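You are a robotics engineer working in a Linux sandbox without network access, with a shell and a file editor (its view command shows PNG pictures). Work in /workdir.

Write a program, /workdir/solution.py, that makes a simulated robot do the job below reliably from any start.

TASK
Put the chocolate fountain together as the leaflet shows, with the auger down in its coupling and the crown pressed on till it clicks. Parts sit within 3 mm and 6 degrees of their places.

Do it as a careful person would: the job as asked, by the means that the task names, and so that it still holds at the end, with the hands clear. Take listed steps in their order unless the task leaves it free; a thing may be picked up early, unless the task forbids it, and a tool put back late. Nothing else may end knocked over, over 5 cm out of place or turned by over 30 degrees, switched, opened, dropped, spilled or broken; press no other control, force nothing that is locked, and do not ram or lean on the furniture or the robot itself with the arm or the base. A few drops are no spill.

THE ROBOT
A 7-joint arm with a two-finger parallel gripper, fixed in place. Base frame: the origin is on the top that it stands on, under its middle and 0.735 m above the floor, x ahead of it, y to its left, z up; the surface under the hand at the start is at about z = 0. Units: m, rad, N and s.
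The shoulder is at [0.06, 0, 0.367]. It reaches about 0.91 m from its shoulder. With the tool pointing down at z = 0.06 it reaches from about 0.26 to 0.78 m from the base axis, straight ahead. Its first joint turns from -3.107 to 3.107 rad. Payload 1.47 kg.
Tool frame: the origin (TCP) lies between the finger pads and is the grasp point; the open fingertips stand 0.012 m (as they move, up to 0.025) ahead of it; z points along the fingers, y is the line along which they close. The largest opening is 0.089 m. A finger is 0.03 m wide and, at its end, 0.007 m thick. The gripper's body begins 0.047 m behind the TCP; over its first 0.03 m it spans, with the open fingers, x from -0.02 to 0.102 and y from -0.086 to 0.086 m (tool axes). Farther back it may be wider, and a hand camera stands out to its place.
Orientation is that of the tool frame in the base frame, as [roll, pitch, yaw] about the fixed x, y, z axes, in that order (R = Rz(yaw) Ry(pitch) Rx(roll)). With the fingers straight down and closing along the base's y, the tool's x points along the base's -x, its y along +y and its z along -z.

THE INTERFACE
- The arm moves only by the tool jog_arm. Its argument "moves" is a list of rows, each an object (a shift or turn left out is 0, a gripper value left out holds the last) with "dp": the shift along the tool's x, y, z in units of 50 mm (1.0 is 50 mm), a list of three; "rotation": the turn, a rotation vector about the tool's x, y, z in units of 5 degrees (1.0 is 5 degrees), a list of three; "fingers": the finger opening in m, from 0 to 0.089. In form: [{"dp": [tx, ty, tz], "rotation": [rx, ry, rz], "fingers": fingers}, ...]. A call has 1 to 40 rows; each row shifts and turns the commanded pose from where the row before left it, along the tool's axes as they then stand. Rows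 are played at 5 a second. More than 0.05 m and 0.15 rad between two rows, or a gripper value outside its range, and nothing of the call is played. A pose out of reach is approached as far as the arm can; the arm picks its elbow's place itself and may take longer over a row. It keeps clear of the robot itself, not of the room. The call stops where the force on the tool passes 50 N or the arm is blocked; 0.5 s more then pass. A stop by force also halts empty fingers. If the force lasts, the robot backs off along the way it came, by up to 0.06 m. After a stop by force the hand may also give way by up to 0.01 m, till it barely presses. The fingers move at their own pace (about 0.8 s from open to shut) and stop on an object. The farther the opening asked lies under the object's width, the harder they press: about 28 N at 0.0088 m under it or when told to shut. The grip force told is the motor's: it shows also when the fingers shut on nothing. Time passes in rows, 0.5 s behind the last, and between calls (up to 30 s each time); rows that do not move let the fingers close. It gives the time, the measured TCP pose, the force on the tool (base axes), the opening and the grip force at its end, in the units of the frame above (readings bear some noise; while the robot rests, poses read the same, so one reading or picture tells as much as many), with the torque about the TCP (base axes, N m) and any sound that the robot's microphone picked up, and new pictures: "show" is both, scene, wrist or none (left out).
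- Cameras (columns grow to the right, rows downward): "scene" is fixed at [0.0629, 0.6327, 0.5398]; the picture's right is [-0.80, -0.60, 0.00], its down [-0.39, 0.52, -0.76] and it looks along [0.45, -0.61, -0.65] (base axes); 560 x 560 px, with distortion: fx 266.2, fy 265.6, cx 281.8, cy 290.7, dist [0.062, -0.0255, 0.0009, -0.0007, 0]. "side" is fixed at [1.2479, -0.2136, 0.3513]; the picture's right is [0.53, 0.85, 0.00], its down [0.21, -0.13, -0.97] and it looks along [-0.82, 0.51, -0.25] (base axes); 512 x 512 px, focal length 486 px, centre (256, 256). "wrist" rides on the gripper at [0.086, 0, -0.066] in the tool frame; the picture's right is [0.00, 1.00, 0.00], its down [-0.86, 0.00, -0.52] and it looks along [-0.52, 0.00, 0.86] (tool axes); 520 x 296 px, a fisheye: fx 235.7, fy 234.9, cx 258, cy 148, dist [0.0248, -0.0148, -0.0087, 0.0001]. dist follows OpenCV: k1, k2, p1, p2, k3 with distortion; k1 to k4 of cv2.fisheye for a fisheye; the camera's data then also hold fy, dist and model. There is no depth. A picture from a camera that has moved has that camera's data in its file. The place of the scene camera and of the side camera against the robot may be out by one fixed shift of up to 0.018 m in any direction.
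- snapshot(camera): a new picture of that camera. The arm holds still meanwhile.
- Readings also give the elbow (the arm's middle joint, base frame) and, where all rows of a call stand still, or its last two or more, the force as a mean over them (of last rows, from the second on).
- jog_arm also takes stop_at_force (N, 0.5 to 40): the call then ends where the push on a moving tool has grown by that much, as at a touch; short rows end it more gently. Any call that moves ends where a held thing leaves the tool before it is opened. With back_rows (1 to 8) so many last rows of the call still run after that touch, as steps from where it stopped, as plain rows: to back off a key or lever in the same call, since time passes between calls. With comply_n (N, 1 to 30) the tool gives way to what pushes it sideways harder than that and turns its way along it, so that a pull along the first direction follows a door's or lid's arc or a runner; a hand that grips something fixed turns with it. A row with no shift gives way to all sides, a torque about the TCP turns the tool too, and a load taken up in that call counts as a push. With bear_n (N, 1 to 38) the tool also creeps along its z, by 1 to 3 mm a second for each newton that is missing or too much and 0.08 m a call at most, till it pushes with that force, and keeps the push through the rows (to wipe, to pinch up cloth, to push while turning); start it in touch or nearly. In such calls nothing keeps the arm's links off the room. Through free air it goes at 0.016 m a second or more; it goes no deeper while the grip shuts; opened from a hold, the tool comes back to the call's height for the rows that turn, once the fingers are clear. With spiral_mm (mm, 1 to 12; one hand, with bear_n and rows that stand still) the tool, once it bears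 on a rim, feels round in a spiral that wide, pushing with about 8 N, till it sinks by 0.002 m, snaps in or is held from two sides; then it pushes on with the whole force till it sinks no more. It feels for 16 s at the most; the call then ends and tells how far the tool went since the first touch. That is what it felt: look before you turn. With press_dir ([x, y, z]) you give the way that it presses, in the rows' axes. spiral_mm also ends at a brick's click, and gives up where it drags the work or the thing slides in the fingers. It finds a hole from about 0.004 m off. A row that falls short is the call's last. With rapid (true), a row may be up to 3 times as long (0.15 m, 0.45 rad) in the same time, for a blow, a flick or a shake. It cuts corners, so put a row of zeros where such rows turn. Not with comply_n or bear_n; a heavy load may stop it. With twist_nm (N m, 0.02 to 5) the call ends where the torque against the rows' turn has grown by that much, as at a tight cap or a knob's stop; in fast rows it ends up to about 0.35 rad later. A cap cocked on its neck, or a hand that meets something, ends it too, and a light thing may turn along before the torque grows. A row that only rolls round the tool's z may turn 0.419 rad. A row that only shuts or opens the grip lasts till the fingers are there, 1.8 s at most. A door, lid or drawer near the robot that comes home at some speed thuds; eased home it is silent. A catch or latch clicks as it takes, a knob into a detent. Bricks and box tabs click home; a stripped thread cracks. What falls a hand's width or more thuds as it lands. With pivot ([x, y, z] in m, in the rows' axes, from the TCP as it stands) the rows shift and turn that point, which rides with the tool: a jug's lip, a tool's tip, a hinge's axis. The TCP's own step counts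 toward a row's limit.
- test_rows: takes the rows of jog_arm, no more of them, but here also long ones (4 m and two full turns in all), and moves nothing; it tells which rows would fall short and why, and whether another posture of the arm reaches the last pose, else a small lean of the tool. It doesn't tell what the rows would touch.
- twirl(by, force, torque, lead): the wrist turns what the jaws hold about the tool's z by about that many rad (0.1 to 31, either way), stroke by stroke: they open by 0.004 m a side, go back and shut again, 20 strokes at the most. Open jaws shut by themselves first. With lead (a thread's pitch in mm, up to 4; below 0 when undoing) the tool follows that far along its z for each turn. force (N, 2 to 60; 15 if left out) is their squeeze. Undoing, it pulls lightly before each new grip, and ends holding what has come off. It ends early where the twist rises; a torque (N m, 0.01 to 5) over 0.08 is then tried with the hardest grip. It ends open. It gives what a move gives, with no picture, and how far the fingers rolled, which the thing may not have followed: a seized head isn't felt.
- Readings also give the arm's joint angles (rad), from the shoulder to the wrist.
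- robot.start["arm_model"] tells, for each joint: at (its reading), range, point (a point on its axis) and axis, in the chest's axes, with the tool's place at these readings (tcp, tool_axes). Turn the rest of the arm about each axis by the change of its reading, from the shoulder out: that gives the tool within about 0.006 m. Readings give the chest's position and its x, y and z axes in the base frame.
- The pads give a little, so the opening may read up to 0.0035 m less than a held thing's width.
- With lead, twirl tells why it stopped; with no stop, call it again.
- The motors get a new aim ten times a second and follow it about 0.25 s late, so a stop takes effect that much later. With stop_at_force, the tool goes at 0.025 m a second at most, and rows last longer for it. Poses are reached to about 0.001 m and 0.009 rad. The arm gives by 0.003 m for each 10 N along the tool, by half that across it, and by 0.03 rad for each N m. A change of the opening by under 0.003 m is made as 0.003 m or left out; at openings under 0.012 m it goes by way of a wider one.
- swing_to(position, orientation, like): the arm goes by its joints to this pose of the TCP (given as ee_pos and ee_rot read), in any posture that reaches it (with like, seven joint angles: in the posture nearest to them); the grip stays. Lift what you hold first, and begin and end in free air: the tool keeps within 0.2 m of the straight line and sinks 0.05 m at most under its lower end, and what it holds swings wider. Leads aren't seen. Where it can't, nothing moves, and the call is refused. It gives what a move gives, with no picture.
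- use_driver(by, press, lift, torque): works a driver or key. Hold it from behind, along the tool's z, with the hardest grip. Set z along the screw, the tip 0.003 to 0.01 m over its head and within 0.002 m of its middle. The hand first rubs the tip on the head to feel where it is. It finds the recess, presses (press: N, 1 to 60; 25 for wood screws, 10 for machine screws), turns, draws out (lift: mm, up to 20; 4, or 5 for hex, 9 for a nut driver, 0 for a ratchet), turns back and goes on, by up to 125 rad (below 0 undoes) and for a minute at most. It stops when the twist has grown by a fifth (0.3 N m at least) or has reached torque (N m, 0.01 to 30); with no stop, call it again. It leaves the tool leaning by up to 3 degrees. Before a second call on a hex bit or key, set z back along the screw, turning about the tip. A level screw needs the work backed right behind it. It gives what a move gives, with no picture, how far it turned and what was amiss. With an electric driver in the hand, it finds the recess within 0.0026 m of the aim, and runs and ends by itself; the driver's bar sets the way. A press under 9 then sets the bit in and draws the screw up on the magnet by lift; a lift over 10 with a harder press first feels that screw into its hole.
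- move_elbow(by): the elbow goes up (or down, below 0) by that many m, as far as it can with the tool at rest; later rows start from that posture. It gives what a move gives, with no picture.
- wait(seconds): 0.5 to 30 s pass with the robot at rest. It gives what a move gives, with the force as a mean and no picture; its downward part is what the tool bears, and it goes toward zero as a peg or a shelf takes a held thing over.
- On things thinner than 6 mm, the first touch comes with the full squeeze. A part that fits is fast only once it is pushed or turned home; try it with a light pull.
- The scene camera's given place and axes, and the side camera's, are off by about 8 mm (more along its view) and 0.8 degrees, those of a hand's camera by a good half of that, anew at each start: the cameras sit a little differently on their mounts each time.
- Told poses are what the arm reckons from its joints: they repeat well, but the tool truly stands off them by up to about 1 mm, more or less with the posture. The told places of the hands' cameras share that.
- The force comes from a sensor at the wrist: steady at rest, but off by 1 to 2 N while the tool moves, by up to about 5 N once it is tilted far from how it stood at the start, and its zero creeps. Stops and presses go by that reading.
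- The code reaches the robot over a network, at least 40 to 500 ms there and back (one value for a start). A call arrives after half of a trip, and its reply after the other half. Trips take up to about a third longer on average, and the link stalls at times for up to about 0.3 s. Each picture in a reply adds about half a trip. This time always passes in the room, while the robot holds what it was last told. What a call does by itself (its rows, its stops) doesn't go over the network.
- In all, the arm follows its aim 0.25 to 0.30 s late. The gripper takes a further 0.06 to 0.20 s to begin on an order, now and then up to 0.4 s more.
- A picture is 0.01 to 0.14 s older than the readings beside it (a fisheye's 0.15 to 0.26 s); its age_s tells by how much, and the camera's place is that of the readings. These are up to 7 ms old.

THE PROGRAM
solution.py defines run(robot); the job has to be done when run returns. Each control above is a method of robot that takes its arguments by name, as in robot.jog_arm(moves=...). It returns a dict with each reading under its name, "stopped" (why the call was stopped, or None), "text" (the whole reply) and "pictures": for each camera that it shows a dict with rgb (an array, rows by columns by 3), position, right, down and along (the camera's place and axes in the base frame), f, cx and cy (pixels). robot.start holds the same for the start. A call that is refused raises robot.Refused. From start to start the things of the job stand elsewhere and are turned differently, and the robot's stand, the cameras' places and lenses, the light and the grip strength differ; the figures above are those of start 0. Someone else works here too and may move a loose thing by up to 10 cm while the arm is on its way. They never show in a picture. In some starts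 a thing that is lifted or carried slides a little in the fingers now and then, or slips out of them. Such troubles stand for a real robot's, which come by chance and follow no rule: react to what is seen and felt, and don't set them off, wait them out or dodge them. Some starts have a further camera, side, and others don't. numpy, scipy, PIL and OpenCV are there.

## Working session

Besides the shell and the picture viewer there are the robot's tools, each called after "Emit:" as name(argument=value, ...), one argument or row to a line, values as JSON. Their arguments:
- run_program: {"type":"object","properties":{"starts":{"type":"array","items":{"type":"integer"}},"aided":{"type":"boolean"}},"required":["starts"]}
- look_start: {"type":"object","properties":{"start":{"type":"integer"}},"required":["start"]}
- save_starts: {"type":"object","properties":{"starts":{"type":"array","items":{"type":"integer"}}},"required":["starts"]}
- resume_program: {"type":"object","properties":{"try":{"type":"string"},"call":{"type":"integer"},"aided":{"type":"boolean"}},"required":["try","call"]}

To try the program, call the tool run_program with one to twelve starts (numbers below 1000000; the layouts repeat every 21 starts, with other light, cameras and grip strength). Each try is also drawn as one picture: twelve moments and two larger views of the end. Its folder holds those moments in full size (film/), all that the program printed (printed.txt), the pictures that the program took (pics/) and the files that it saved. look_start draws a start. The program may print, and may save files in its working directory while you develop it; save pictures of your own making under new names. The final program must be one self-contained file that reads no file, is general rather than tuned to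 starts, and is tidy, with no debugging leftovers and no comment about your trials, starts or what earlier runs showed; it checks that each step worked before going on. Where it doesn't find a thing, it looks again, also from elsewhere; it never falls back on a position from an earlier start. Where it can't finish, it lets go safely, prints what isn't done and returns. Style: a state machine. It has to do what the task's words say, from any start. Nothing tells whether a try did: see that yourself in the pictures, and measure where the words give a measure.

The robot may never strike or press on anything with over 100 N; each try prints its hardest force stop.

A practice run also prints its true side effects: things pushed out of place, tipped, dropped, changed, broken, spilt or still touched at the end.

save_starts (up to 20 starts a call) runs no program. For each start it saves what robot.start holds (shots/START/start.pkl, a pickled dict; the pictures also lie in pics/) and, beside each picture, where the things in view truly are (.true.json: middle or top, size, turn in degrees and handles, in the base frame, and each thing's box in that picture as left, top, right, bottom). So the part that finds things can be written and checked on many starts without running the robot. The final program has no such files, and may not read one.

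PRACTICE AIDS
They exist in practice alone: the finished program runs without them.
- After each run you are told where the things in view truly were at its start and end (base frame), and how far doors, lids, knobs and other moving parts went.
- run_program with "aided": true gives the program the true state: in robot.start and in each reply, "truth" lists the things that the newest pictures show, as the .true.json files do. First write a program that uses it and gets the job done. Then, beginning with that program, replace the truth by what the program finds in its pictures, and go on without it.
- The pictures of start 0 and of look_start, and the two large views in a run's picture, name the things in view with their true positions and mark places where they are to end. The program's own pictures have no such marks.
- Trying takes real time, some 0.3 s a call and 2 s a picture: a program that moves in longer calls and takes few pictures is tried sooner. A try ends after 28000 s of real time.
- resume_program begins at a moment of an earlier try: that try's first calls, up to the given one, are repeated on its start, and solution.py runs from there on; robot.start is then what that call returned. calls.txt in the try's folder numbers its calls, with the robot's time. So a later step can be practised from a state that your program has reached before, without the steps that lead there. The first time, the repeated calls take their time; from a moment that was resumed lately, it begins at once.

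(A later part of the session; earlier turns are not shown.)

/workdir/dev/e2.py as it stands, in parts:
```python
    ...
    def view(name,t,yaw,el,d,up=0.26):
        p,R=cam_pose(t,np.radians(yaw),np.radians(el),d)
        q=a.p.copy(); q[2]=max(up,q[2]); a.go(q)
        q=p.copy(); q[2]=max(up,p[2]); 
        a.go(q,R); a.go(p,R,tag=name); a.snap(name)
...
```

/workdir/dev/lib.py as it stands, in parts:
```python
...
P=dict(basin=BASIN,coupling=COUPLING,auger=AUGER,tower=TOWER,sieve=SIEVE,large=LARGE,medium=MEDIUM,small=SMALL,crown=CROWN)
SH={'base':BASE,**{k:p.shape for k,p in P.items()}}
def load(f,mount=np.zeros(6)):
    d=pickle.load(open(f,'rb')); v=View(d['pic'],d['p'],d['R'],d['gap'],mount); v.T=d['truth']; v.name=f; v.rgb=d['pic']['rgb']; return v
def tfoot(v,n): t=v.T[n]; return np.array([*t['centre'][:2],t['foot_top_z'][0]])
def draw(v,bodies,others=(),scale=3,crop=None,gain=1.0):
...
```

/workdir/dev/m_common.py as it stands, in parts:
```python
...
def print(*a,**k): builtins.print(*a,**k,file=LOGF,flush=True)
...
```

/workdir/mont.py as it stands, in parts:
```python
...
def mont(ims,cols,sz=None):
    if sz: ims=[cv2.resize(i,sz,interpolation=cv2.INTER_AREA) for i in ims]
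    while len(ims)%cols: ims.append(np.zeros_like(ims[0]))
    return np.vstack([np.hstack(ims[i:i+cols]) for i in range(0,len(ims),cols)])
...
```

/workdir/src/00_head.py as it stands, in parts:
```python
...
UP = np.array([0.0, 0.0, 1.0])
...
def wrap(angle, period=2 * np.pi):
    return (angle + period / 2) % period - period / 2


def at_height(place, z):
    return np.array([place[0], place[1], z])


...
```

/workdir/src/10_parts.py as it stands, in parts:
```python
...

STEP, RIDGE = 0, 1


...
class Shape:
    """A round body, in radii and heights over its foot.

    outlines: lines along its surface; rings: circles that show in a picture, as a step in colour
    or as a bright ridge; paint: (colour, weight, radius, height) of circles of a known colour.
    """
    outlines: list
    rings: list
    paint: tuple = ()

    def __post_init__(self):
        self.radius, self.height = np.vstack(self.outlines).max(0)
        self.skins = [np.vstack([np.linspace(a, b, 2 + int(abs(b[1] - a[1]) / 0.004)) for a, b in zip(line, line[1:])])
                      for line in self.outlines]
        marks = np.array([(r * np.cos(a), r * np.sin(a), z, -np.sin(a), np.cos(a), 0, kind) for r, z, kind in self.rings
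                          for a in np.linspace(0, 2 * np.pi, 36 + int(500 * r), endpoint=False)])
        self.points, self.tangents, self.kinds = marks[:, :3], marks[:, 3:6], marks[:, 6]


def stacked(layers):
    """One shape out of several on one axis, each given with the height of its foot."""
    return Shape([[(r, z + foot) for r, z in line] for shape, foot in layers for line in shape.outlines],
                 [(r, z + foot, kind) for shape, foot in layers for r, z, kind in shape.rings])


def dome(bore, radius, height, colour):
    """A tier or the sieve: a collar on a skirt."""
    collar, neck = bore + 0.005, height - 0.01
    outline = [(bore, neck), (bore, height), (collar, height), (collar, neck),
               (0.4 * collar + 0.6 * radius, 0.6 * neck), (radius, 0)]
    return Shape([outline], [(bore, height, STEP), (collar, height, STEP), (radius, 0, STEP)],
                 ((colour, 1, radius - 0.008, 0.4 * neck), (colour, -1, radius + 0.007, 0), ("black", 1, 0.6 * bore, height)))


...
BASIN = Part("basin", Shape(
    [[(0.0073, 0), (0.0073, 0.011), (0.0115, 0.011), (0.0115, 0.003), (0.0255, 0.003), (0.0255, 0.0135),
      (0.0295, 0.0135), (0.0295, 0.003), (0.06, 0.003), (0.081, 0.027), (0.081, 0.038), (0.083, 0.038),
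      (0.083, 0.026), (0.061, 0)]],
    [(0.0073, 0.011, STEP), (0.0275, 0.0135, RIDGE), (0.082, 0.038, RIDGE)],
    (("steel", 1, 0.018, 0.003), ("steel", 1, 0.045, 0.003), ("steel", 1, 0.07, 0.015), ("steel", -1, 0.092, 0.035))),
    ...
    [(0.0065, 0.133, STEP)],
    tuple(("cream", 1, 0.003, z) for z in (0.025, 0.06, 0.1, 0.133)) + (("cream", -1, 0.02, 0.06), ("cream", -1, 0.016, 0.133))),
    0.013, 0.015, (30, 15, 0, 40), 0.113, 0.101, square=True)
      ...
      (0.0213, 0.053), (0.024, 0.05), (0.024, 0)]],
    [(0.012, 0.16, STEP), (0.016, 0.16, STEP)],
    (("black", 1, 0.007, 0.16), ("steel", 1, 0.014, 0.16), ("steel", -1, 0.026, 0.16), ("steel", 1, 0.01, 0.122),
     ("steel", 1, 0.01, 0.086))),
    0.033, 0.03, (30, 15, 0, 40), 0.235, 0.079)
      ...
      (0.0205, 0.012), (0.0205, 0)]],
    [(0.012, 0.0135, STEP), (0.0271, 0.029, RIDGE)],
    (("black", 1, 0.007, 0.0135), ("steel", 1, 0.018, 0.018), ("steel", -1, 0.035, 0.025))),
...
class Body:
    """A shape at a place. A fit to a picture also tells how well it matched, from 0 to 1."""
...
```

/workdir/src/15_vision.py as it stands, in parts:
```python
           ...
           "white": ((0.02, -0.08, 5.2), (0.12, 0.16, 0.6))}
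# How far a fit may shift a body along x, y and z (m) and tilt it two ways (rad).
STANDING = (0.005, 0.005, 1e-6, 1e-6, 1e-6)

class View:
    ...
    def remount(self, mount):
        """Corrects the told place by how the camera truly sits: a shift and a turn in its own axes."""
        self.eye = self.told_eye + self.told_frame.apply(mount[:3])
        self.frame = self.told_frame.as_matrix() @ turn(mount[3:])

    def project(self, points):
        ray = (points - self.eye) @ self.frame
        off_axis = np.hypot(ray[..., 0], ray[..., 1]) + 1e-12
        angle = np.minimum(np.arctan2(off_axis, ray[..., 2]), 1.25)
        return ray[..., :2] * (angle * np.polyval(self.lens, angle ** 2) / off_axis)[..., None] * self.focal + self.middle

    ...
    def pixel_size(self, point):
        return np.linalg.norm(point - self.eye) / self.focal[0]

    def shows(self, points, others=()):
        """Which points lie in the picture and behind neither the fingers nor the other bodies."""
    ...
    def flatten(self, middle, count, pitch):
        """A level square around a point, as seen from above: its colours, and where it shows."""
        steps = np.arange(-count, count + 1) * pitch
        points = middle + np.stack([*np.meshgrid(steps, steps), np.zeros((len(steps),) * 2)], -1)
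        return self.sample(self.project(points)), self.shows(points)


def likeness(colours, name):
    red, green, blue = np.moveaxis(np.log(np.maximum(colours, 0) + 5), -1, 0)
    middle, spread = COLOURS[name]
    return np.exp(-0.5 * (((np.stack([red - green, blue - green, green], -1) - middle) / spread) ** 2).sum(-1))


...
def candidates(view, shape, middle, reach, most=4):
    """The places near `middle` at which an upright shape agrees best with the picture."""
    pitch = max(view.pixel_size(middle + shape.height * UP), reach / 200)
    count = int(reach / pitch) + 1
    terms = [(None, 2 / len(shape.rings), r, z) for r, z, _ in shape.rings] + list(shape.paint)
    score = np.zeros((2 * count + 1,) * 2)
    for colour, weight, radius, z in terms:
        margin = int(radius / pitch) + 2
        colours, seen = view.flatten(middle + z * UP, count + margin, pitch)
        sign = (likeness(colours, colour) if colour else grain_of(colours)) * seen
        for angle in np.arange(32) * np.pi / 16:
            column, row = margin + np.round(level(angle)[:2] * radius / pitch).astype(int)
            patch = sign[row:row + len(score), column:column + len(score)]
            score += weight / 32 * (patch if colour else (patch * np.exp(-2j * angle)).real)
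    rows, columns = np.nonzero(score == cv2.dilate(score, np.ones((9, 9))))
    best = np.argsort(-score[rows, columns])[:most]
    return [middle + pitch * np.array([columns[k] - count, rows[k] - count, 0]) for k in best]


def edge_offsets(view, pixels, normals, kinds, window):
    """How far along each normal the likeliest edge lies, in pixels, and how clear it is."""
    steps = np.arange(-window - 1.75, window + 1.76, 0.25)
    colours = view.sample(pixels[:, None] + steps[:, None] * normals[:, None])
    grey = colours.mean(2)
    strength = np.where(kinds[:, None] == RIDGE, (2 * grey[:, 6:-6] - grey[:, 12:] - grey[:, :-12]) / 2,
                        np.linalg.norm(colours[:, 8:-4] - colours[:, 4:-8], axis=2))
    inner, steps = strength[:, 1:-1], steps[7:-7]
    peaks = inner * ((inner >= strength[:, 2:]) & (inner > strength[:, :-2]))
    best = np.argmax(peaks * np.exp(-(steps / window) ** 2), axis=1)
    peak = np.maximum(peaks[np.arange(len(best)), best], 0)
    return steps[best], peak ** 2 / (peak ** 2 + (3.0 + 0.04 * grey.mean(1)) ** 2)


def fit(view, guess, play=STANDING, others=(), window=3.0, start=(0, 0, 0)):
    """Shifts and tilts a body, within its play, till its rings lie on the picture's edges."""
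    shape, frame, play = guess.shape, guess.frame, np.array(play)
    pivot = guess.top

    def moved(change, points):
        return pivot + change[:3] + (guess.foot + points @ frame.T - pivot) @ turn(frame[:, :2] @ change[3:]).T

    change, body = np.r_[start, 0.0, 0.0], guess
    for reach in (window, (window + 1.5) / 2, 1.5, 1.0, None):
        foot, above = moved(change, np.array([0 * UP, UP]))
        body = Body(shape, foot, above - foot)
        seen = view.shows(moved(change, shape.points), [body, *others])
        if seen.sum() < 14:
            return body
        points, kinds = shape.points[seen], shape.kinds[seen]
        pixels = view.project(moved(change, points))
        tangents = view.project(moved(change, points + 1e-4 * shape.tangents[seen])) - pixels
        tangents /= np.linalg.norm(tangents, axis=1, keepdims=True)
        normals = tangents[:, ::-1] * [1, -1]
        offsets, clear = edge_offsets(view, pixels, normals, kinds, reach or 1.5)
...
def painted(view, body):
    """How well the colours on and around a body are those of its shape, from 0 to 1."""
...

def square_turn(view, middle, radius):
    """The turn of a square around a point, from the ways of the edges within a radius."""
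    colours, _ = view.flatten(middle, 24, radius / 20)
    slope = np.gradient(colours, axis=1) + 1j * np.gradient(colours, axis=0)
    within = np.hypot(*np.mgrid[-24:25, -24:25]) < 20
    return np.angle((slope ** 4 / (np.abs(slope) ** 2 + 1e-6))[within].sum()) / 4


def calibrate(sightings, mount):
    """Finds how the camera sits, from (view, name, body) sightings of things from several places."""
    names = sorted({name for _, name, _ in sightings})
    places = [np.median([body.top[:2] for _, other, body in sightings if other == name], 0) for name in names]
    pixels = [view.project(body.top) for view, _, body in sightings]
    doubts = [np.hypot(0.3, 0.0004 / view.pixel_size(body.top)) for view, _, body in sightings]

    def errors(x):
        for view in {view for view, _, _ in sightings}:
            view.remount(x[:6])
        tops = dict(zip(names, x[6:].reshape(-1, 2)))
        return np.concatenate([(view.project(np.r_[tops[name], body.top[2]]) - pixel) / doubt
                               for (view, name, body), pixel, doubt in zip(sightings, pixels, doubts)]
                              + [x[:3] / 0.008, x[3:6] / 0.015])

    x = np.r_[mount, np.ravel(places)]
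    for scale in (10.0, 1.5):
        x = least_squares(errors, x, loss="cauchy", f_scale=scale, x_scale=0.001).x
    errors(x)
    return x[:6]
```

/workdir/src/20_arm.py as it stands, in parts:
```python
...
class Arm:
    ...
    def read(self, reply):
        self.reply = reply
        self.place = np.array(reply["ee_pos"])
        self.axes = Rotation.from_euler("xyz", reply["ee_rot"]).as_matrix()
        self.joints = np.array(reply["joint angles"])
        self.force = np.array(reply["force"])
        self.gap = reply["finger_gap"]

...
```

View /workdir/m1.png

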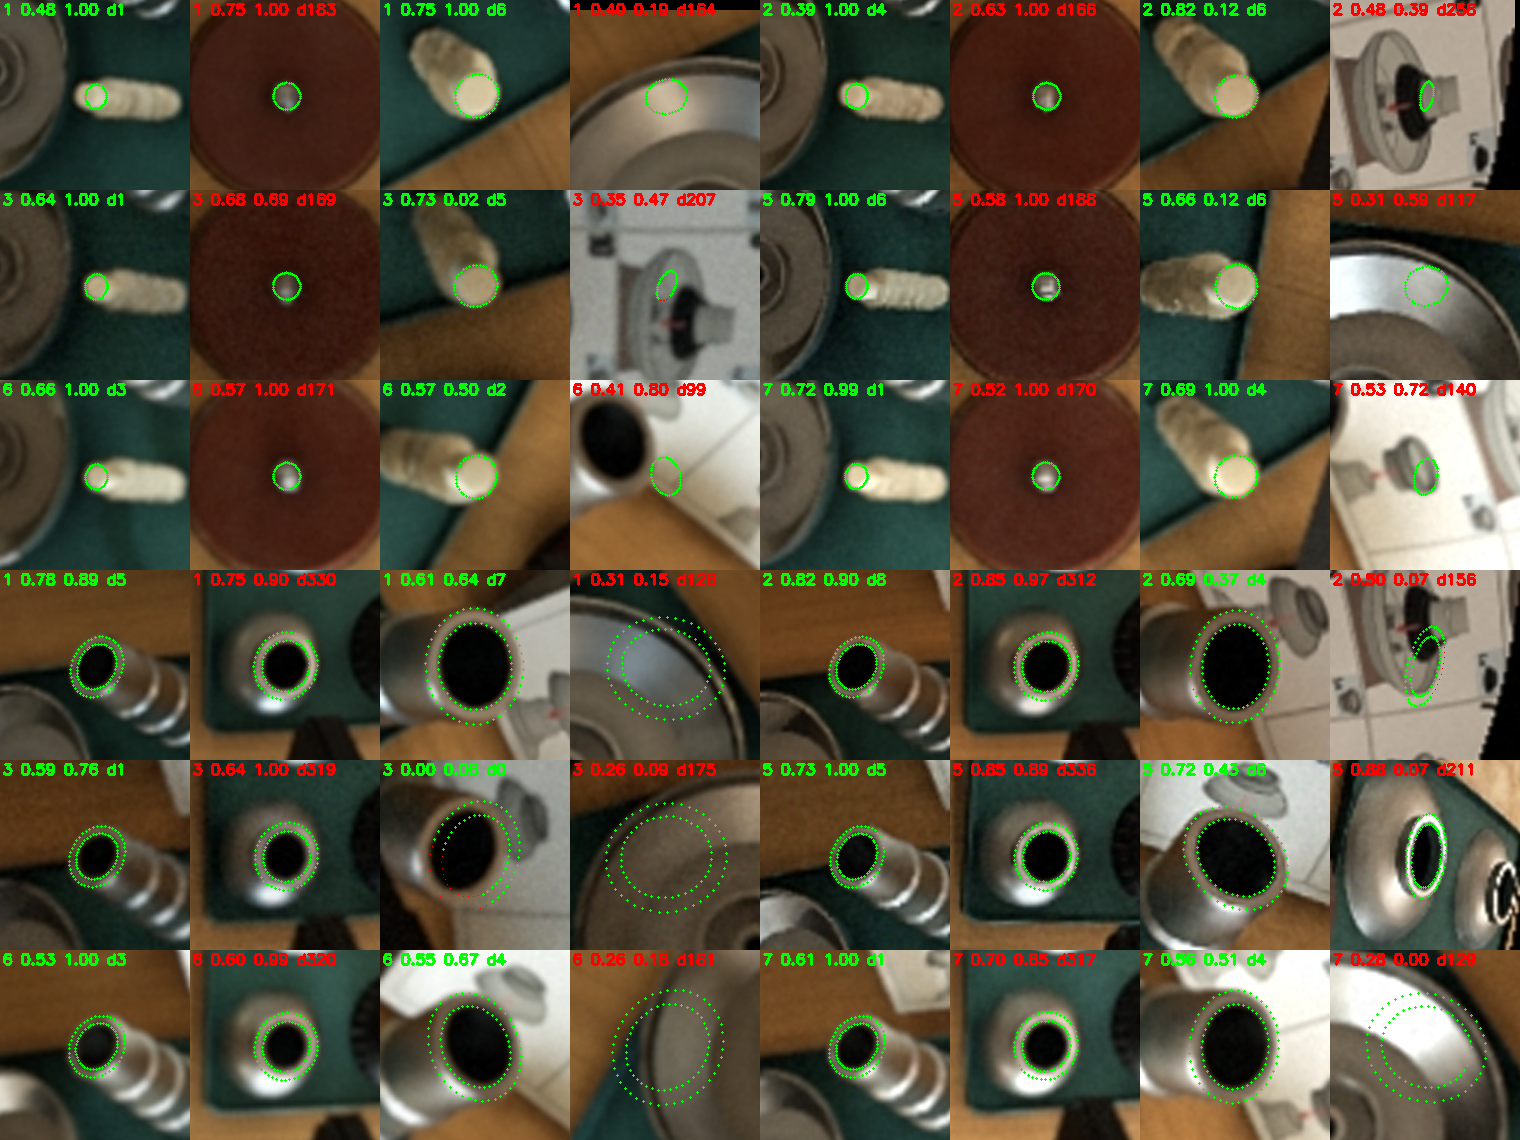

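```bash
cd /workdir; python3 - <<'E'
s=open('src/10_parts.py').read()
s=s.replace("""(("black", 1, 0.007, 0.16), ("steel", 1, 0.014, 0.16), ("steel", -1, 0.026, 0.16), ("steel", 1, 0.01, 0.122),
     ("steel", 1, 0.01, 0.086))),""","""(("black", 1, 0.007, 0.16), ("steel", 1, 0.014, 0.16), ("steel", 1, 0.012, 0.122), ("steel", 1, 0.015, 0.086))),""")
s=s.replace("""tuple(("cream", 1, 0.003, z) for z in (0.025, 0.06, 0.1, 0.133)) + (("cream", -1, 0.02, 0.06), ("cream", -1, 0.016, 0.133))),""","""(("cream", 1, 0.004, 0.133), ("steel", 1, 0.005, 0.08), ("steel", 1, 0.005, 0.03), ("steel", -1, 0.02, 0.03),
     ("cream", -1, 0.014, 0.133))),""")
open('src/10_parts.py','w').write(s)
s=open('src/15_vision.py').read()
a=s.index('def square_turn'); b=s.index('def calibrate')
s=s[:a]+'''def square_turn(view, middle, radius, colour=None):
    """The turn of a square, from the ways of the edges (of one colour, if given) around a point."""
    count = max(20, int(radius / view.pixel_size(middle)))
    colours, seen = view.flatten(middle, count, radius / count)
    layers = cv2.GaussianBlur(likeness(colours, colour), (0, 0), 2)[..., None] if colour else colours
    slope = np.gradient(layers, axis=1) + 1j * np.gradient(layers, axis=0)
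    within = (np.hypot(*np.mgrid[-count:count + 1, -count:count + 1]) < count) & seen
    weights, ways = np.abs(slope[within]).ravel() ** 2, np.exp(4j * np.angle(slope[within])).ravel()
    way = np.angle(weights @ ways)
    for _ in range(3):
        way = np.angle((weights * np.exp(np.cos(np.angle(ways) - way))) @ ways)
    return way / 4


'''+s[b:]
open('src/15_vision.py','w').write(s)
E
cat > dev/tv3.py <<'E'
exec(open('dev/lib.py').read())
ref=pickle.load(open('dev/cal011.pkl','rb')); out={}
for s in (1,2,3,5,6,7):
    V=[load(f) for f in sorted(glob.glob(f'runs/011_start{s}/*.pkl'))]; mount=np.zeros(6)
    sv=[v for v in V if 'survey' in v.name or (v.name.endswith('_base.pkl') and s!=5)]
    for rnd in range(2):
        S=[]
        for v in sv:
            for n,sh in SH.items():
                tf=tfoot(v,n); d=tf+sh.height*UP-v.eye
                if -d[2]/np.linalg.norm(d)<0.6 or not v.shows((tf+sh.height*UP)[None]).all(): continue
                f=fit(v,Body(sh,candidates(v,sh,tf,0.015 if rnd==0 else 0.004,1)[0]))
                if f.match>0.45: S.append((v,n,f))
        mount=calibrate(S,mount)
    print(s,len(S),mount[:3]*1000,np.degrees(mount[3:]),'ref',ref[s][0][:3]*1000,np.degrees(ref[s][0][3:6])); out[s]=mount
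    row=[]; yaw=[]
    for v in V:
        v.remount(mount); k=v.name.split('/')[-1][4:-4]; n=k.split('_')[0]
        if k.endswith('_pre') or k=='base':
            tf=tfoot(v,n); f=fit(v,Body(SH[n],candidates(v,SH[n],tf,0.01,1)[0])); e=(f.foot-tf)*1000
            row.append('%s %.1f,%.1f m%.2f p%.2f'%(n[:3],e[0],e[1],f.match,painted(v,f)))
            if n=='coupling': yaw.append(('cpl',np.degrees(wrap(square_turn(v,f.top,0.007)-np.radians(v.T[n]['yaw']),np.pi/2))))
            if n=='base': yaw.append(('shaft',np.degrees(wrap(square_turn(v,f.top,0.0055)-np.radians(v.T[n]['yaw']),np.pi/2))))
            if n=='auger': yaw.append(('tray',np.degrees(wrap(square_turn(v,at_height(tf,0.012),0.15,'teal')-np.radians(v.T[n]['yaw']),np.pi/2))))
        if k=='basin_done':
            f=fit(v,Body(BASIN.shape,candidates(v,BASIN.shape,tfoot(v,n),0.01,1)[0])); yaw.append(('shaft2',np.degrees(wrap(square_turn(v,at_height(f.foot,0.099),0.0055)-np.radians(v.T['base']['yaw']),np.pi/2))))
        if k=='coupling_done':
            f=fit(v,Body(SH[n],candidates(v,SH[n],tfoot(v,n),0.01,1)[0])); yaw.append(('cpl2',np.degrees(wrap(square_turn(v,f.top,0.007)-np.radians(v.T[n]['yaw']),np.pi/2))))
        if k=='survey1': yaw.append(('tray1',np.degrees(wrap(square_turn(v,at_height(tfoot(v,'auger'),0.012),0.15,'teal')-np.radians(v.T['auger']['yaw']),np.pi/2))))
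    print('   ','|'.join(row)); print('   ',' '.join('%s %.1f'%y for y in yaw))
pickle.dump(out,open('dev/mount011.pkl','wb'))
E
time python3 dev/tv3.py
```

```text
1 29 [ 2.25  1.4  -3.82] [ 0.24  0.73 -0.19] ref [ 2.18  1.64 -3.75] [ 0.3   0.75 -0.12]
    bas -0.4,0.2 m0.62 p1.00|bas 0.1,0.1 m0.85 p1.00|cou -0.3,-0.1 m0.62 p1.00|aug -0.5,-0.2 m0.75 p1.00|tow 0.2,0.0 m0.63 p0.89|sie -0.7,-0.2 m0.60 p1.00|lar 0.0,-0.1 m0.54 p1.00|med -0.4,0.2 m0.49 p1.00|sma 0.0,0.4 m0.57 p1.00|cro -1.1,0.2 m0.83 p1.00
    tray1 -1.5 shaft 3.1 shaft2 2.1 cpl 2.2 cpl2 0.9 tray -1.2
2 31 [4.71 3.39 3.23] [ 0.15  0.26 -0.3 ] ref [5.41 1.84 2.85] [ 0.08  0.18 -0.22]
    bas -0.1,-0.5 m0.61 p1.00|bas -0.9,0.8 m0.67 p1.00|cou -0.3,-0.5 m0.72 p1.00|aug 0.2,0.7 m0.71 p1.00|tow -1.2,1.1 m0.65 p0.64|sie -1.1,-0.0 m0.42 p1.00|lar -0.8,-0.2 m0.50 p1.00|med -1.6,-0.1 m0.44 p1.00|sma -1.3,0.5 m0.56 p1.00|cro -1.4,0.4 m0.81 p1.00
    tray1 -0.7 shaft -3.4 shaft2 3.2 cpl 0.8 cpl2 0.6 tray -1.2
3 30 [ 4.01  1.86 -2.89] [-0.09 -0.17  0.25] ref [ 3.79  2.46 -3.18] [ 0.08 -0.18  0.2 ]
    bas 0.2,-0.9 m0.58 p1.00|bas -0.3,-1.1 m0.80 p1.00|cou 0.8,0.2 m0.53 p1.00|aug -0.3,-0.4 m0.68 p1.00|tow -0.2,-0.7 m0.66 p0.55|sie -0.4,-1.3 m0.41 p1.00|lar -0.2,-1.0 m0.51 p1.00|med -0.3,-1.4 m0.46 p1.00|med -0.5,-1.1 m0.51 p1.00|sma -0.5,-0.5 m0.54 p1.00|cro 0.1,-1.4 m0.78 p1.00
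    tray1 -1.0 shaft 2.6 shaft2 1.9 cpl 1.7 cpl2 1.6 tray -1.3
5 30 [-3.94 -1.12  2.05] [0.25 0.04 0.36] ref [-4.64 -1.31  1.66] [0.28 0.07 0.28]
    bas -9.9,9.6 m0.30 p1.00|bas -0.4,-1.1 m0.70 p1.00|cou 0.1,0.0 m0.68 p1.00|aug -0.7,-0.6 m0.73 p1.00|tow -1.2,-1.4 m0.69 p1.00|sie -0.1,-0.0 m0.53 p0.95
    tray1 -2.7 shaft 40.0 shaft2 2.3 cpl -0.8 cpl2 -0.1 tray 1.0
6 28 [-1.96 -1.24 -3.3 ] [0.04 0.4  0.1 ] ref [-3.21 -1.18 -3.78] [ 0.08  0.45 -0.06]
    bas -0.8,-0.7 m0.61 p1.00|bas -0.5,-0.8 m0.70 p1.00|cou -1.2,-0.1 m0.64 p1.00|aug -1.0,-0.0 m0.64 p1.00|tow -0.8,0.5 m0.65 p1.00|sie -1.1,0.3 m0.48 p1.00
    tray1 -0.4 shaft 0.7 shaft2 -2.7 cpl -0.9 cpl2 -0.7 tray 0.8
7 31 [ 3.64 -0.25 -3.06] [-0.42 -0.39  0.36] ref [ 4.22 -0.91 -3.79] [-0.39 -0.42  0.43]
    bas -0.4,-0.4 m0.64 p1.00|bas 0.0,-0.3 m0.77 p1.00
    tray1 -1.1 shaft 0.1 shaft2 0.0
real	0m14.462s
user	0m15.054s
sys	0m0.577s
```

```bash
cd /workdir; cat > dev/tv4.py <<'E'
exec(open('dev/lib.py').read())
M=pickle.load(open('dev/mount011.pkl','rb')); ims=[]
def stack(k): return stacked([(BASE,0)]+[(p.shape,p.seat) for p in LEAFLET_ORDER[:k]])
for n,p in P.items():
  row=[]; row2=[]; row3=[]; k=LEAFLET_ORDER.index(p)
  for s in (1,2,3,5,6):
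    for kind in ('held','hover','done'):
      for f in glob.glob(f'runs/011_start{s}/*{n}_{kind}.pkl'):
        v=load(f,M[s]); tf=tfoot(v,n); b=tfoot(v,'base')
        if kind!='done':
            g=fit(v,Body(p.shape,tf+[0.001,-0.001,0.002]),(0.002,0.002,0.004,0.03,0.03),window=5); e=(g.foot-tf)*1000; y=(v.axes.T@(g.top-v.place))[1]*1000
            row.append('%4.1f %4.1f %4.1f t%.1f m%.2f'%(*((g.top-tf-p.shape.height*UP)*1000),np.degrees(np.arccos(g.up[2])),g.match))
        if kind=='hover':
            t=fit(v,Body(stack(k),b+[0.001,0.001,0]),others=[g]); row2.append('%4.1f %4.1f m%.2f'%(*((t.foot-b)[:2]*1000),t.match))
            if s in(1,3): ims.append(draw(v,[g,t],[g],scale=2,crop=130,gain=1.5))
        if kind=='done':
            t=fit(v,Body(stack(k+1),b+[0.001,0.001,0])); g=fit(v,Body(p.shape,at_height(t.foot,p.seat+0.002)),(0.0007,0.0007,0.01,0.02,0.02),others=[Body(stack(k),t.foot)],window=4)
            row3.append('%4.1f %4.1f m%.2f z%4.1f m%.2f'%(*((t.foot-b)[:2]*1000),t.match,(g.foot[2]-p.seat)*1000,g.match))
            if s in(1,3): ims.append(draw(v,[t],scale=2,crop=130,gain=1.5))
  print(n,'\n  H','|'.join(row[:6]),'\n  T','|'.join(row2),'\n  D','|'.join(row3))
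cv2.imwrite('m1.png',mont(ims,6))
E
time python3 dev/tv4.py
```

```text
basin 
  H -1.3  0.5  0.0 t0.6 m0.48|-0.6 -0.8 -0.1 t0.8 m0.53|-0.5  0.1 -0.5 t1.0 m0.46| 0.7  0.7 -0.4 t2.2 m0.37| 0.3 -1.3  0.3 t0.8 m0.44| 0.5 -0.8 -0.1 t0.5 m0.52 
  T  1.0  1.0 m0.00| 1.0  1.0 m0.00| 1.0  1.0 m0.00| 1.0  1.0 m0.00| 1.0  1.0 m0.00 
  D -0.9 -0.2 m0.54 z-0.0 m0.62|-0.3  2.8 m0.58 z-0.7 m0.63| 0.6 -1.3 m0.48 z 0.2 m0.58| 0.0  1.1 m0.47 z-1.1 m0.61|-0.2  1.3 m0.34 z-2.0 m0.40
coupling 
  H -0.7 -0.0  0.0 t0.6 m0.78| 0.4  0.1  0.5 t0.9 m0.69|-0.3  0.3  2.1 t0.5 m0.76|-1.1  0.5  2.5 t0.7 m0.81| 0.6  0.2  0.9 t0.8 m0.60|-0.4 -1.3  1.3 t0.4 m0.76 
  T -0.6 -0.1 m0.58|-0.1  0.3 m0.43|-0.5 -0.6 m0.57|-0.8  0.9 m0.59|-0.6  0.6 m0.35 
  D -0.8 -0.1 m0.75 z 0.8 m0.68|-0.6 -0.4 m0.68 z 1.1 m0.78|-0.3 -0.3 m0.64 z 4.0 m0.68|-0.8 -0.2 m0.61 z 0.8 m0.80|-0.7 -0.2 m0.53 z 2.9 m0.74
auger 
  H  1.1  0.4 -2.7 t0.9 m0.75| 1.2  0.0 -2.8 t1.0 m0.71| 0.0  0.3  1.3 t1.4 m0.58|-0.7  0.3  1.8 t1.3 m0.56| 0.1 -0.8 -0.5 t0.3 m0.51| 0.4  0.1 -1.8 t0.9 m0.51 
  T -0.7 -0.5 m0.77| 0.7  2.0 m0.75| 0.4 -0.5 m0.68|-0.1  0.3 m0.76|-0.2 -0.2 m0.49 
  D -0.7 -0.3 m0.68 z 0.7 m0.58| 0.8  1.6 m0.74 z-0.8 m0.69| 0.3 -0.7 m0.62 z-0.3 m0.55|-0.4  0.1 m0.68 z-0.6 m0.60|-0.4 -0.2 m0.48 z-0.0 m0.63
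tower 
  H -0.7  0.3  2.5 t0.8 m0.53|-0.5  0.2  3.1 t0.1 m0.63| 1.0 -0.6  0.1 t0.4 m0.28| 0.2  0.9  2.7 t0.1 m0.64|-0.3 -0.9  2.2 t0.4 m0.54|-0.7 -0.5  1.6 t0.2 m0.56 
  T -1.9 -1.0 m0.54| 1.4  0.3 m0.60| 0.4 -2.1 m0.54| 0.5  0.2 m0.51|-0.5  4.2 m0.22 
  D  0.0 -0.1 m0.56 z 5.2 m0.61| 0.2  1.5 m0.56 z 3.4 m0.60| 0.1 -0.2 m0.48 z 3.3 m0.56|-0.5 -0.1 m0.57 z 3.8 m0.57|-0.9 -0.1 m0.40 z 3.5 m0.58
sieve 
  H -0.3 -0.3  0.0 t0.6 m0.44| 0.2 -0.2 -0.3 t1.0 m0.37|-0.5 -0.2  0.2 t0.2 m0.42|-0.1 -0.2 -1.2 t0.3 m0.40|-0.5 -1.3  0.6 t0.1 m0.47| 0.4 -1.1  0.5 t0.8 m0.35 
  T -0.1  0.3 m0.48| 0.6  0.0 m0.50| 0.4 -0.7 m0.35 
  D  0.2  0.0 m0.58 z-0.4 m0.58| 0.2  0.4 m0.44 z-1.7 m0.46| 0.0 -0.7 m0.45 z-1.3 m0.57
large 
  H -0.2 -0.9  0.3 t0.5 m0.53|-0.1 -0.5 -1.5 t0.9 m0.49|-0.4 -0.2 -1.3 t0.8 m0.49|-0.2 -1.1 -3.2 t1.1 m0.52| 0.4 -0.6 -1.2 t0.4 m0.51| 0.2 -0.4 -1.6 t1.0 m0.44 
  T -0.2  0.2 m0.49| 0.5 -0.4 m0.42| 1.1  0.3 m0.36 
  D  0.1 -0.6 m0.52 z 0.7 m0.65| 0.3  0.2 m0.49 z 0.1 m0.73| 0.6 -0.8 m0.52 z 0.5 m0.66
medium 
  H -0.6  0.3  0.5 t0.7 m0.54|-0.4  0.4  0.0 t0.6 m0.48|-0.2 -0.6 -1.6 t0.7 m0.48|-0.7 -0.9 -0.9 t0.7 m0.48|-0.7 -0.6 -1.0 t0.9 m0.52| 0.0 -0.3 -1.3 t0.5 m0.47 
  T  0.4 -0.4 m0.50|-0.2  0.3 m0.43| 0.2 -0.8 m0.45 
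  D -0.1 -0.2 m0.61 z 0.3 m0.60| 0.1 -0.0 m0.58 z-1.0 m0.70| 0.5 -1.2 m0.60 z 1.4 m0.65
small 
  H  0.4 -0.5  0.2 t1.5 m0.46| 0.7  0.2  1.7 t0.7 m0.42|-0.4  0.6 -0.5 t1.0 m0.45| 0.5  0.4  0.5 t0.8 m0.46| 0.4 -0.1  0.3 t1.3 m0.46| 0.9 -0.2  1.4 t0.9 m0.46 
  T -0.1 -0.1 m0.57| 0.8  0.1 m0.57| 0.9 -1.2 m0.55 
  D -0.1 -0.0 m0.63 z-0.3 m0.51| 0.6 -0.1 m0.58 z-1.8 m0.54| 0.8 -1.3 m0.60 z-1.3 m0.51
crown 
  H -0.1  0.1  1.9 t0.1 m0.56| 0.2 -1.4  4.9 t1.2 m0.44| 0.2 -1.0  1.4 t1.4 m0.47|-0.4  0.8  4.5 t1.0 m0.47|-0.4 -0.8  4.3 t1.4 m0.47| 0.9 -0.9  2.4 t0.6 m0.36 
  T -0.1 -0.2 m0.65| 0.1  0.2 m0.71| 0.5 -1.4 m0.55 
  D -0.2  0.1 m0.56 z 2.4 m0.55|-0.3 -0.1 m0.62 z 1.0 m0.58|-0.3 -2.0 m0.50 z 2.1 m0.55
real	0m5.444s
user	0m5.365s
sys	0m0.182s
```

View /workdir/m1.png

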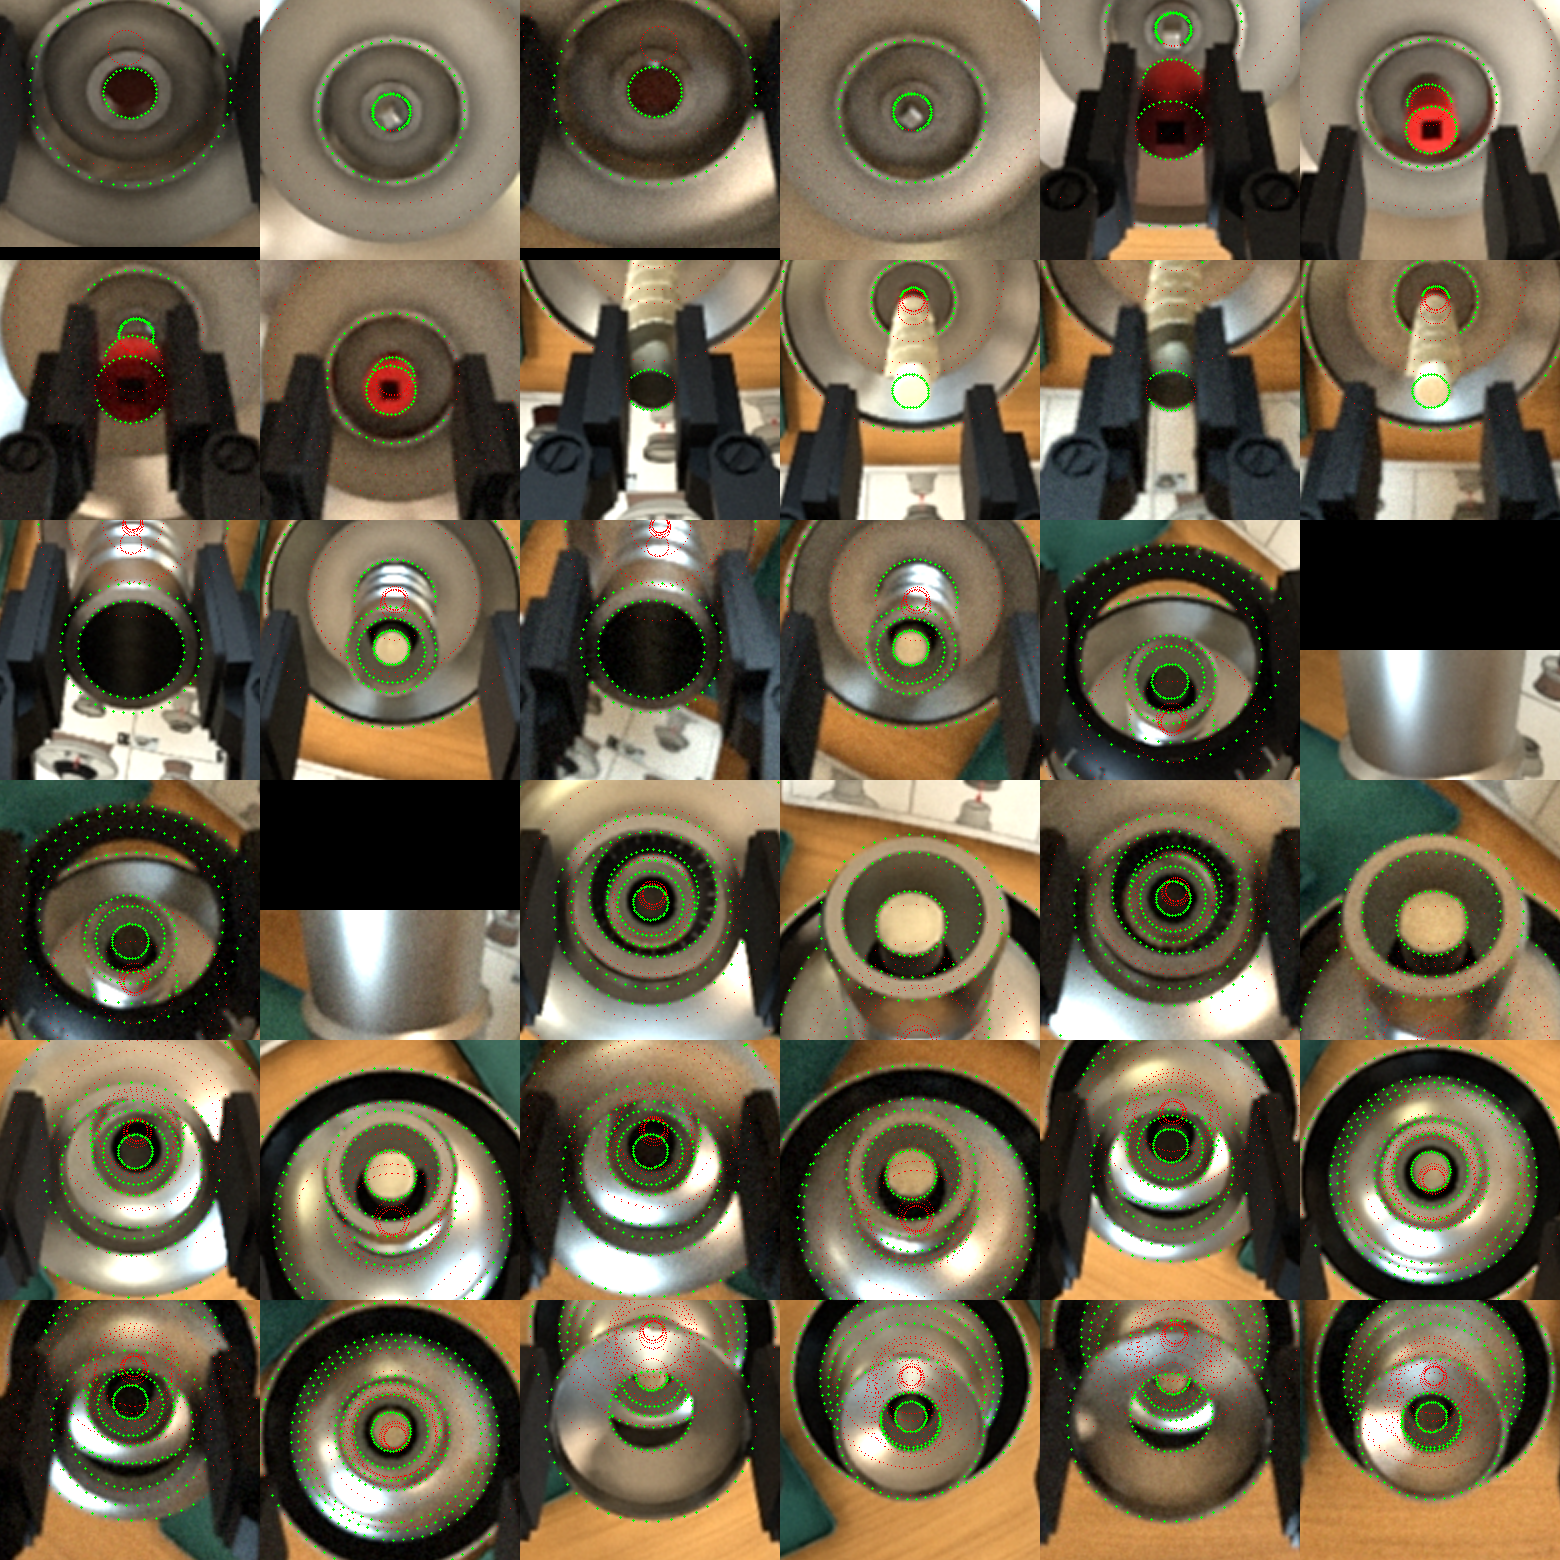

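```bash
cd /workdir; python3 - <<'E'
s=open('src/10_parts.py').read()
s=s.replace("STEP, RIDGE = 0, 1\n","# A circle shows as a step in colour. A thin rim shows as two steps from near by and as a ridge from afar.\nSTEP, NEAR_STEP, FAR_RIDGE = range(3)\n")
s=s.replace("""rings: circles that show in a picture, as a step in colour
    or as a bright ridge; paint: (colour, weight, radius, height) of circles of a known colour.""","""rings: (radius, height, kind) of circles that show in a picture;
    paint: (colour, sign, radius, height) of circles that have a colour (sign 1) or lack it (sign -1).""")
s=s.replace('''def dome(''','''def rim(inner, outer, z):
    return [(inner, z, NEAR_STEP), (outer, z, NEAR_STEP), ((inner + outer) / 2, z, FAR_RIDGE)]


def dome(''')
s=s.replace("[(0.0073, 0.011, STEP), (0.0275, 0.0135, RIDGE), (0.082, 0.038, RIDGE)]","[(0.0073, 0.011, STEP), *rim(0.0258, 0.0288, 0.0135), *rim(0.081, 0.083, 0.038)]")
s=s.replace("[(0.012, 0.0135, STEP), (0.0271, 0.029, RIDGE)]","[(0.012, 0.0135, STEP), *rim(0.0262, 0.028, 0.029)]")
s=s.replace("[(0.012, 0.16, STEP), (0.016, 0.16, STEP)]","[(0.0123, 0.16, STEP), (0.0164, 0.16, STEP)]")
open('src/10_parts.py','w').write(s)
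s=open('src/15_vision.py').read()
s=s.replace("kinds[:, None] == RIDGE","kinds[:, None] == FAR_RIDGE")
s=s.replace("terms = [(None, 2 / len(shape.rings), r, z) for r, z, _ in shape.rings] + list(shape.paint)","rings = [(r, z) for r, z, kind in shape.rings if kind != NEAR_STEP]\n    terms = [(None, 2 / len(rings), r, z) for r, z in rings] + list(shape.paint)")
s=s.replace("""    pivot = guess.top
""","""    pivot = guess.top
    near = np.linalg.norm(guess.foot + shape.points[:, 2:] * guess.up - view.eye, axis=1) < NEAR_BY
    usable = shape.kinds != np.where(near, FAR_RIDGE, NEAR_STEP)
""")
s=s.replace("seen = view.shows(moved(change, shape.points), [body, *others])","seen = usable & view.shows(moved(change, shape.points), [body, *others])")
s=s.replace("STANDING = (","NEAR_BY = 0.135\n# How far a fit may shift a body along x, y and z (m) and tilt it two ways (rad).\nSTANDING = (").replace("# How far a fit may shift a body along x, y and z (m) and tilt it two ways (rad).\nNEAR_BY","NEAR_BY")
open('src/15_vision.py','w').write(s)
E
cat > dev/tv5.py <<'E'
exec(open('dev/lib.py').read())
M=pickle.load(open('dev/mount011.pkl','rb'))
import collections
for n,sh in SH.items():
  R=collections.defaultdict(list)
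  for s in (1,2,3,5,6):
    for kind in ('base','pre','held','hover','done'):
      for f in glob.glob(f'runs/011_start{s}/*{n}_{kind}.pkl' if kind!='base' else f'runs/011_start{s}/*_base.pkl' if n=='base' and s!=5 else 'x'):
        v=load(f,M[s]); g=fit(v,Body(sh,tfoot(v,n)))
        for r,z,k in sh.rings:
            m=(np.abs(np.hypot(*sh.points[:,:2].T)-r)<1e-6)&(np.abs(sh.points[:,2]-z)<1e-6); p=g.foot+sh.points[m]; seen=v.shows(p,[g])
            near=np.linalg.norm(g.foot+z*UP-v.eye)<NEAR_BY
            if seen.sum()<10 or k==(FAR_RIDGE if near else NEAR_STEP): continue
            px=v.project(p[seen]); out=v.project(p[seen]+sh.points[m][seen]*[1,1,0]/r*1e-3)-px; sc=np.linalg.norm(out,axis=1)
            o,c=edge_offsets(v,px,out/sc[:,None],sh.kinds[m][seen],1.5); w=c>0.4
            if w.sum()>8: R[r,z,k].append((np.median(o[w]/sc[w]),w.mean(),kind in('held','hover')))
  print(n,' '.join('r%.1f z%.1f k%d: '%(k[0]*1e3,k[1]*1e3,k[2])+'/'.join('%+.2f(%.1f)'%tuple(np.median([x[:2] for x in a if x[2]==h],0)) if any(x[2]==h for x in a) else '-' for h in (0,1))+';' for k,a in R.items()))
E
python3 dev/tv5.py
```

```text
base r7.0 z86.0 k0: +0.37(1.0)/-; r57.5 z75.0 k0: +0.13(1.0)/-;
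basin r7.3 z11.0 k0: +0.32(1.0)/+0.40(0.9); r27.3 z13.5 k2: +0.21(1.0)/+0.17(0.6); r82.0 z38.0 k2: -0.08(1.0)/-; r25.8 z13.5 k1: -/+0.41(0.9); r28.8 z13.5 k1: -/+0.25(0.9); r81.0 z38.0 k1: -/-0.14(1.0); r83.0 z38.0 k1: -/+0.06(1.0);
coupling r9.0 z26.0 k0: +0.37(1.0)/+0.00(1.0); r9.0 z0.0 k0: +0.00(1.0)/+0.07(1.0);
auger r6.5 z133.0 k0: +0.00(0.9)/-0.21(0.9);
tower r12.3 z160.0 k0: +0.00(1.0)/+0.00(1.0); r16.4 z160.0 k0: +0.14(1.0)/-0.12(0.7);
sieve r24.7 z25.0 k0: +0.19(0.9)/+0.15(0.9); r29.7 z25.0 k0: -0.37(0.8)/-0.29(0.6); r45.0 z0.0 k0: -0.21(1.0)/-0.10(0.9);
large r22.0 z30.0 k0: +0.18(0.8)/+0.25(0.9); r27.0 z30.0 k0: -0.28(0.8)/-0.34(0.8); r62.0 z0.0 k0: -0.35(0.9)/+0.00(1.0);
medium r19.3 z30.0 k0: +0.19(1.0)/+0.32(0.8); r24.3 z30.0 k0: -0.29(0.8)/-0.21(0.8); r50.0 z0.0 k0: -0.23(0.8)/-0.09(1.0);
small r16.7 z30.0 k0: +0.38(0.8)/+0.20(0.6); r21.7 z30.0 k0: -0.20(1.0)/-0.03(0.9); r39.0 z0.0 k0: +0.00(0.7)/-0.08(0.8);
crown r12.0 z13.5 k0: +0.19(1.0)/+0.22(1.0); r27.1 z29.0 k2: +0.04(0.7)/-; r26.2 z29.0 k1: -/+0.13(0.8); r28.0 z29.0 k1: -/+0.00(0.9);
```

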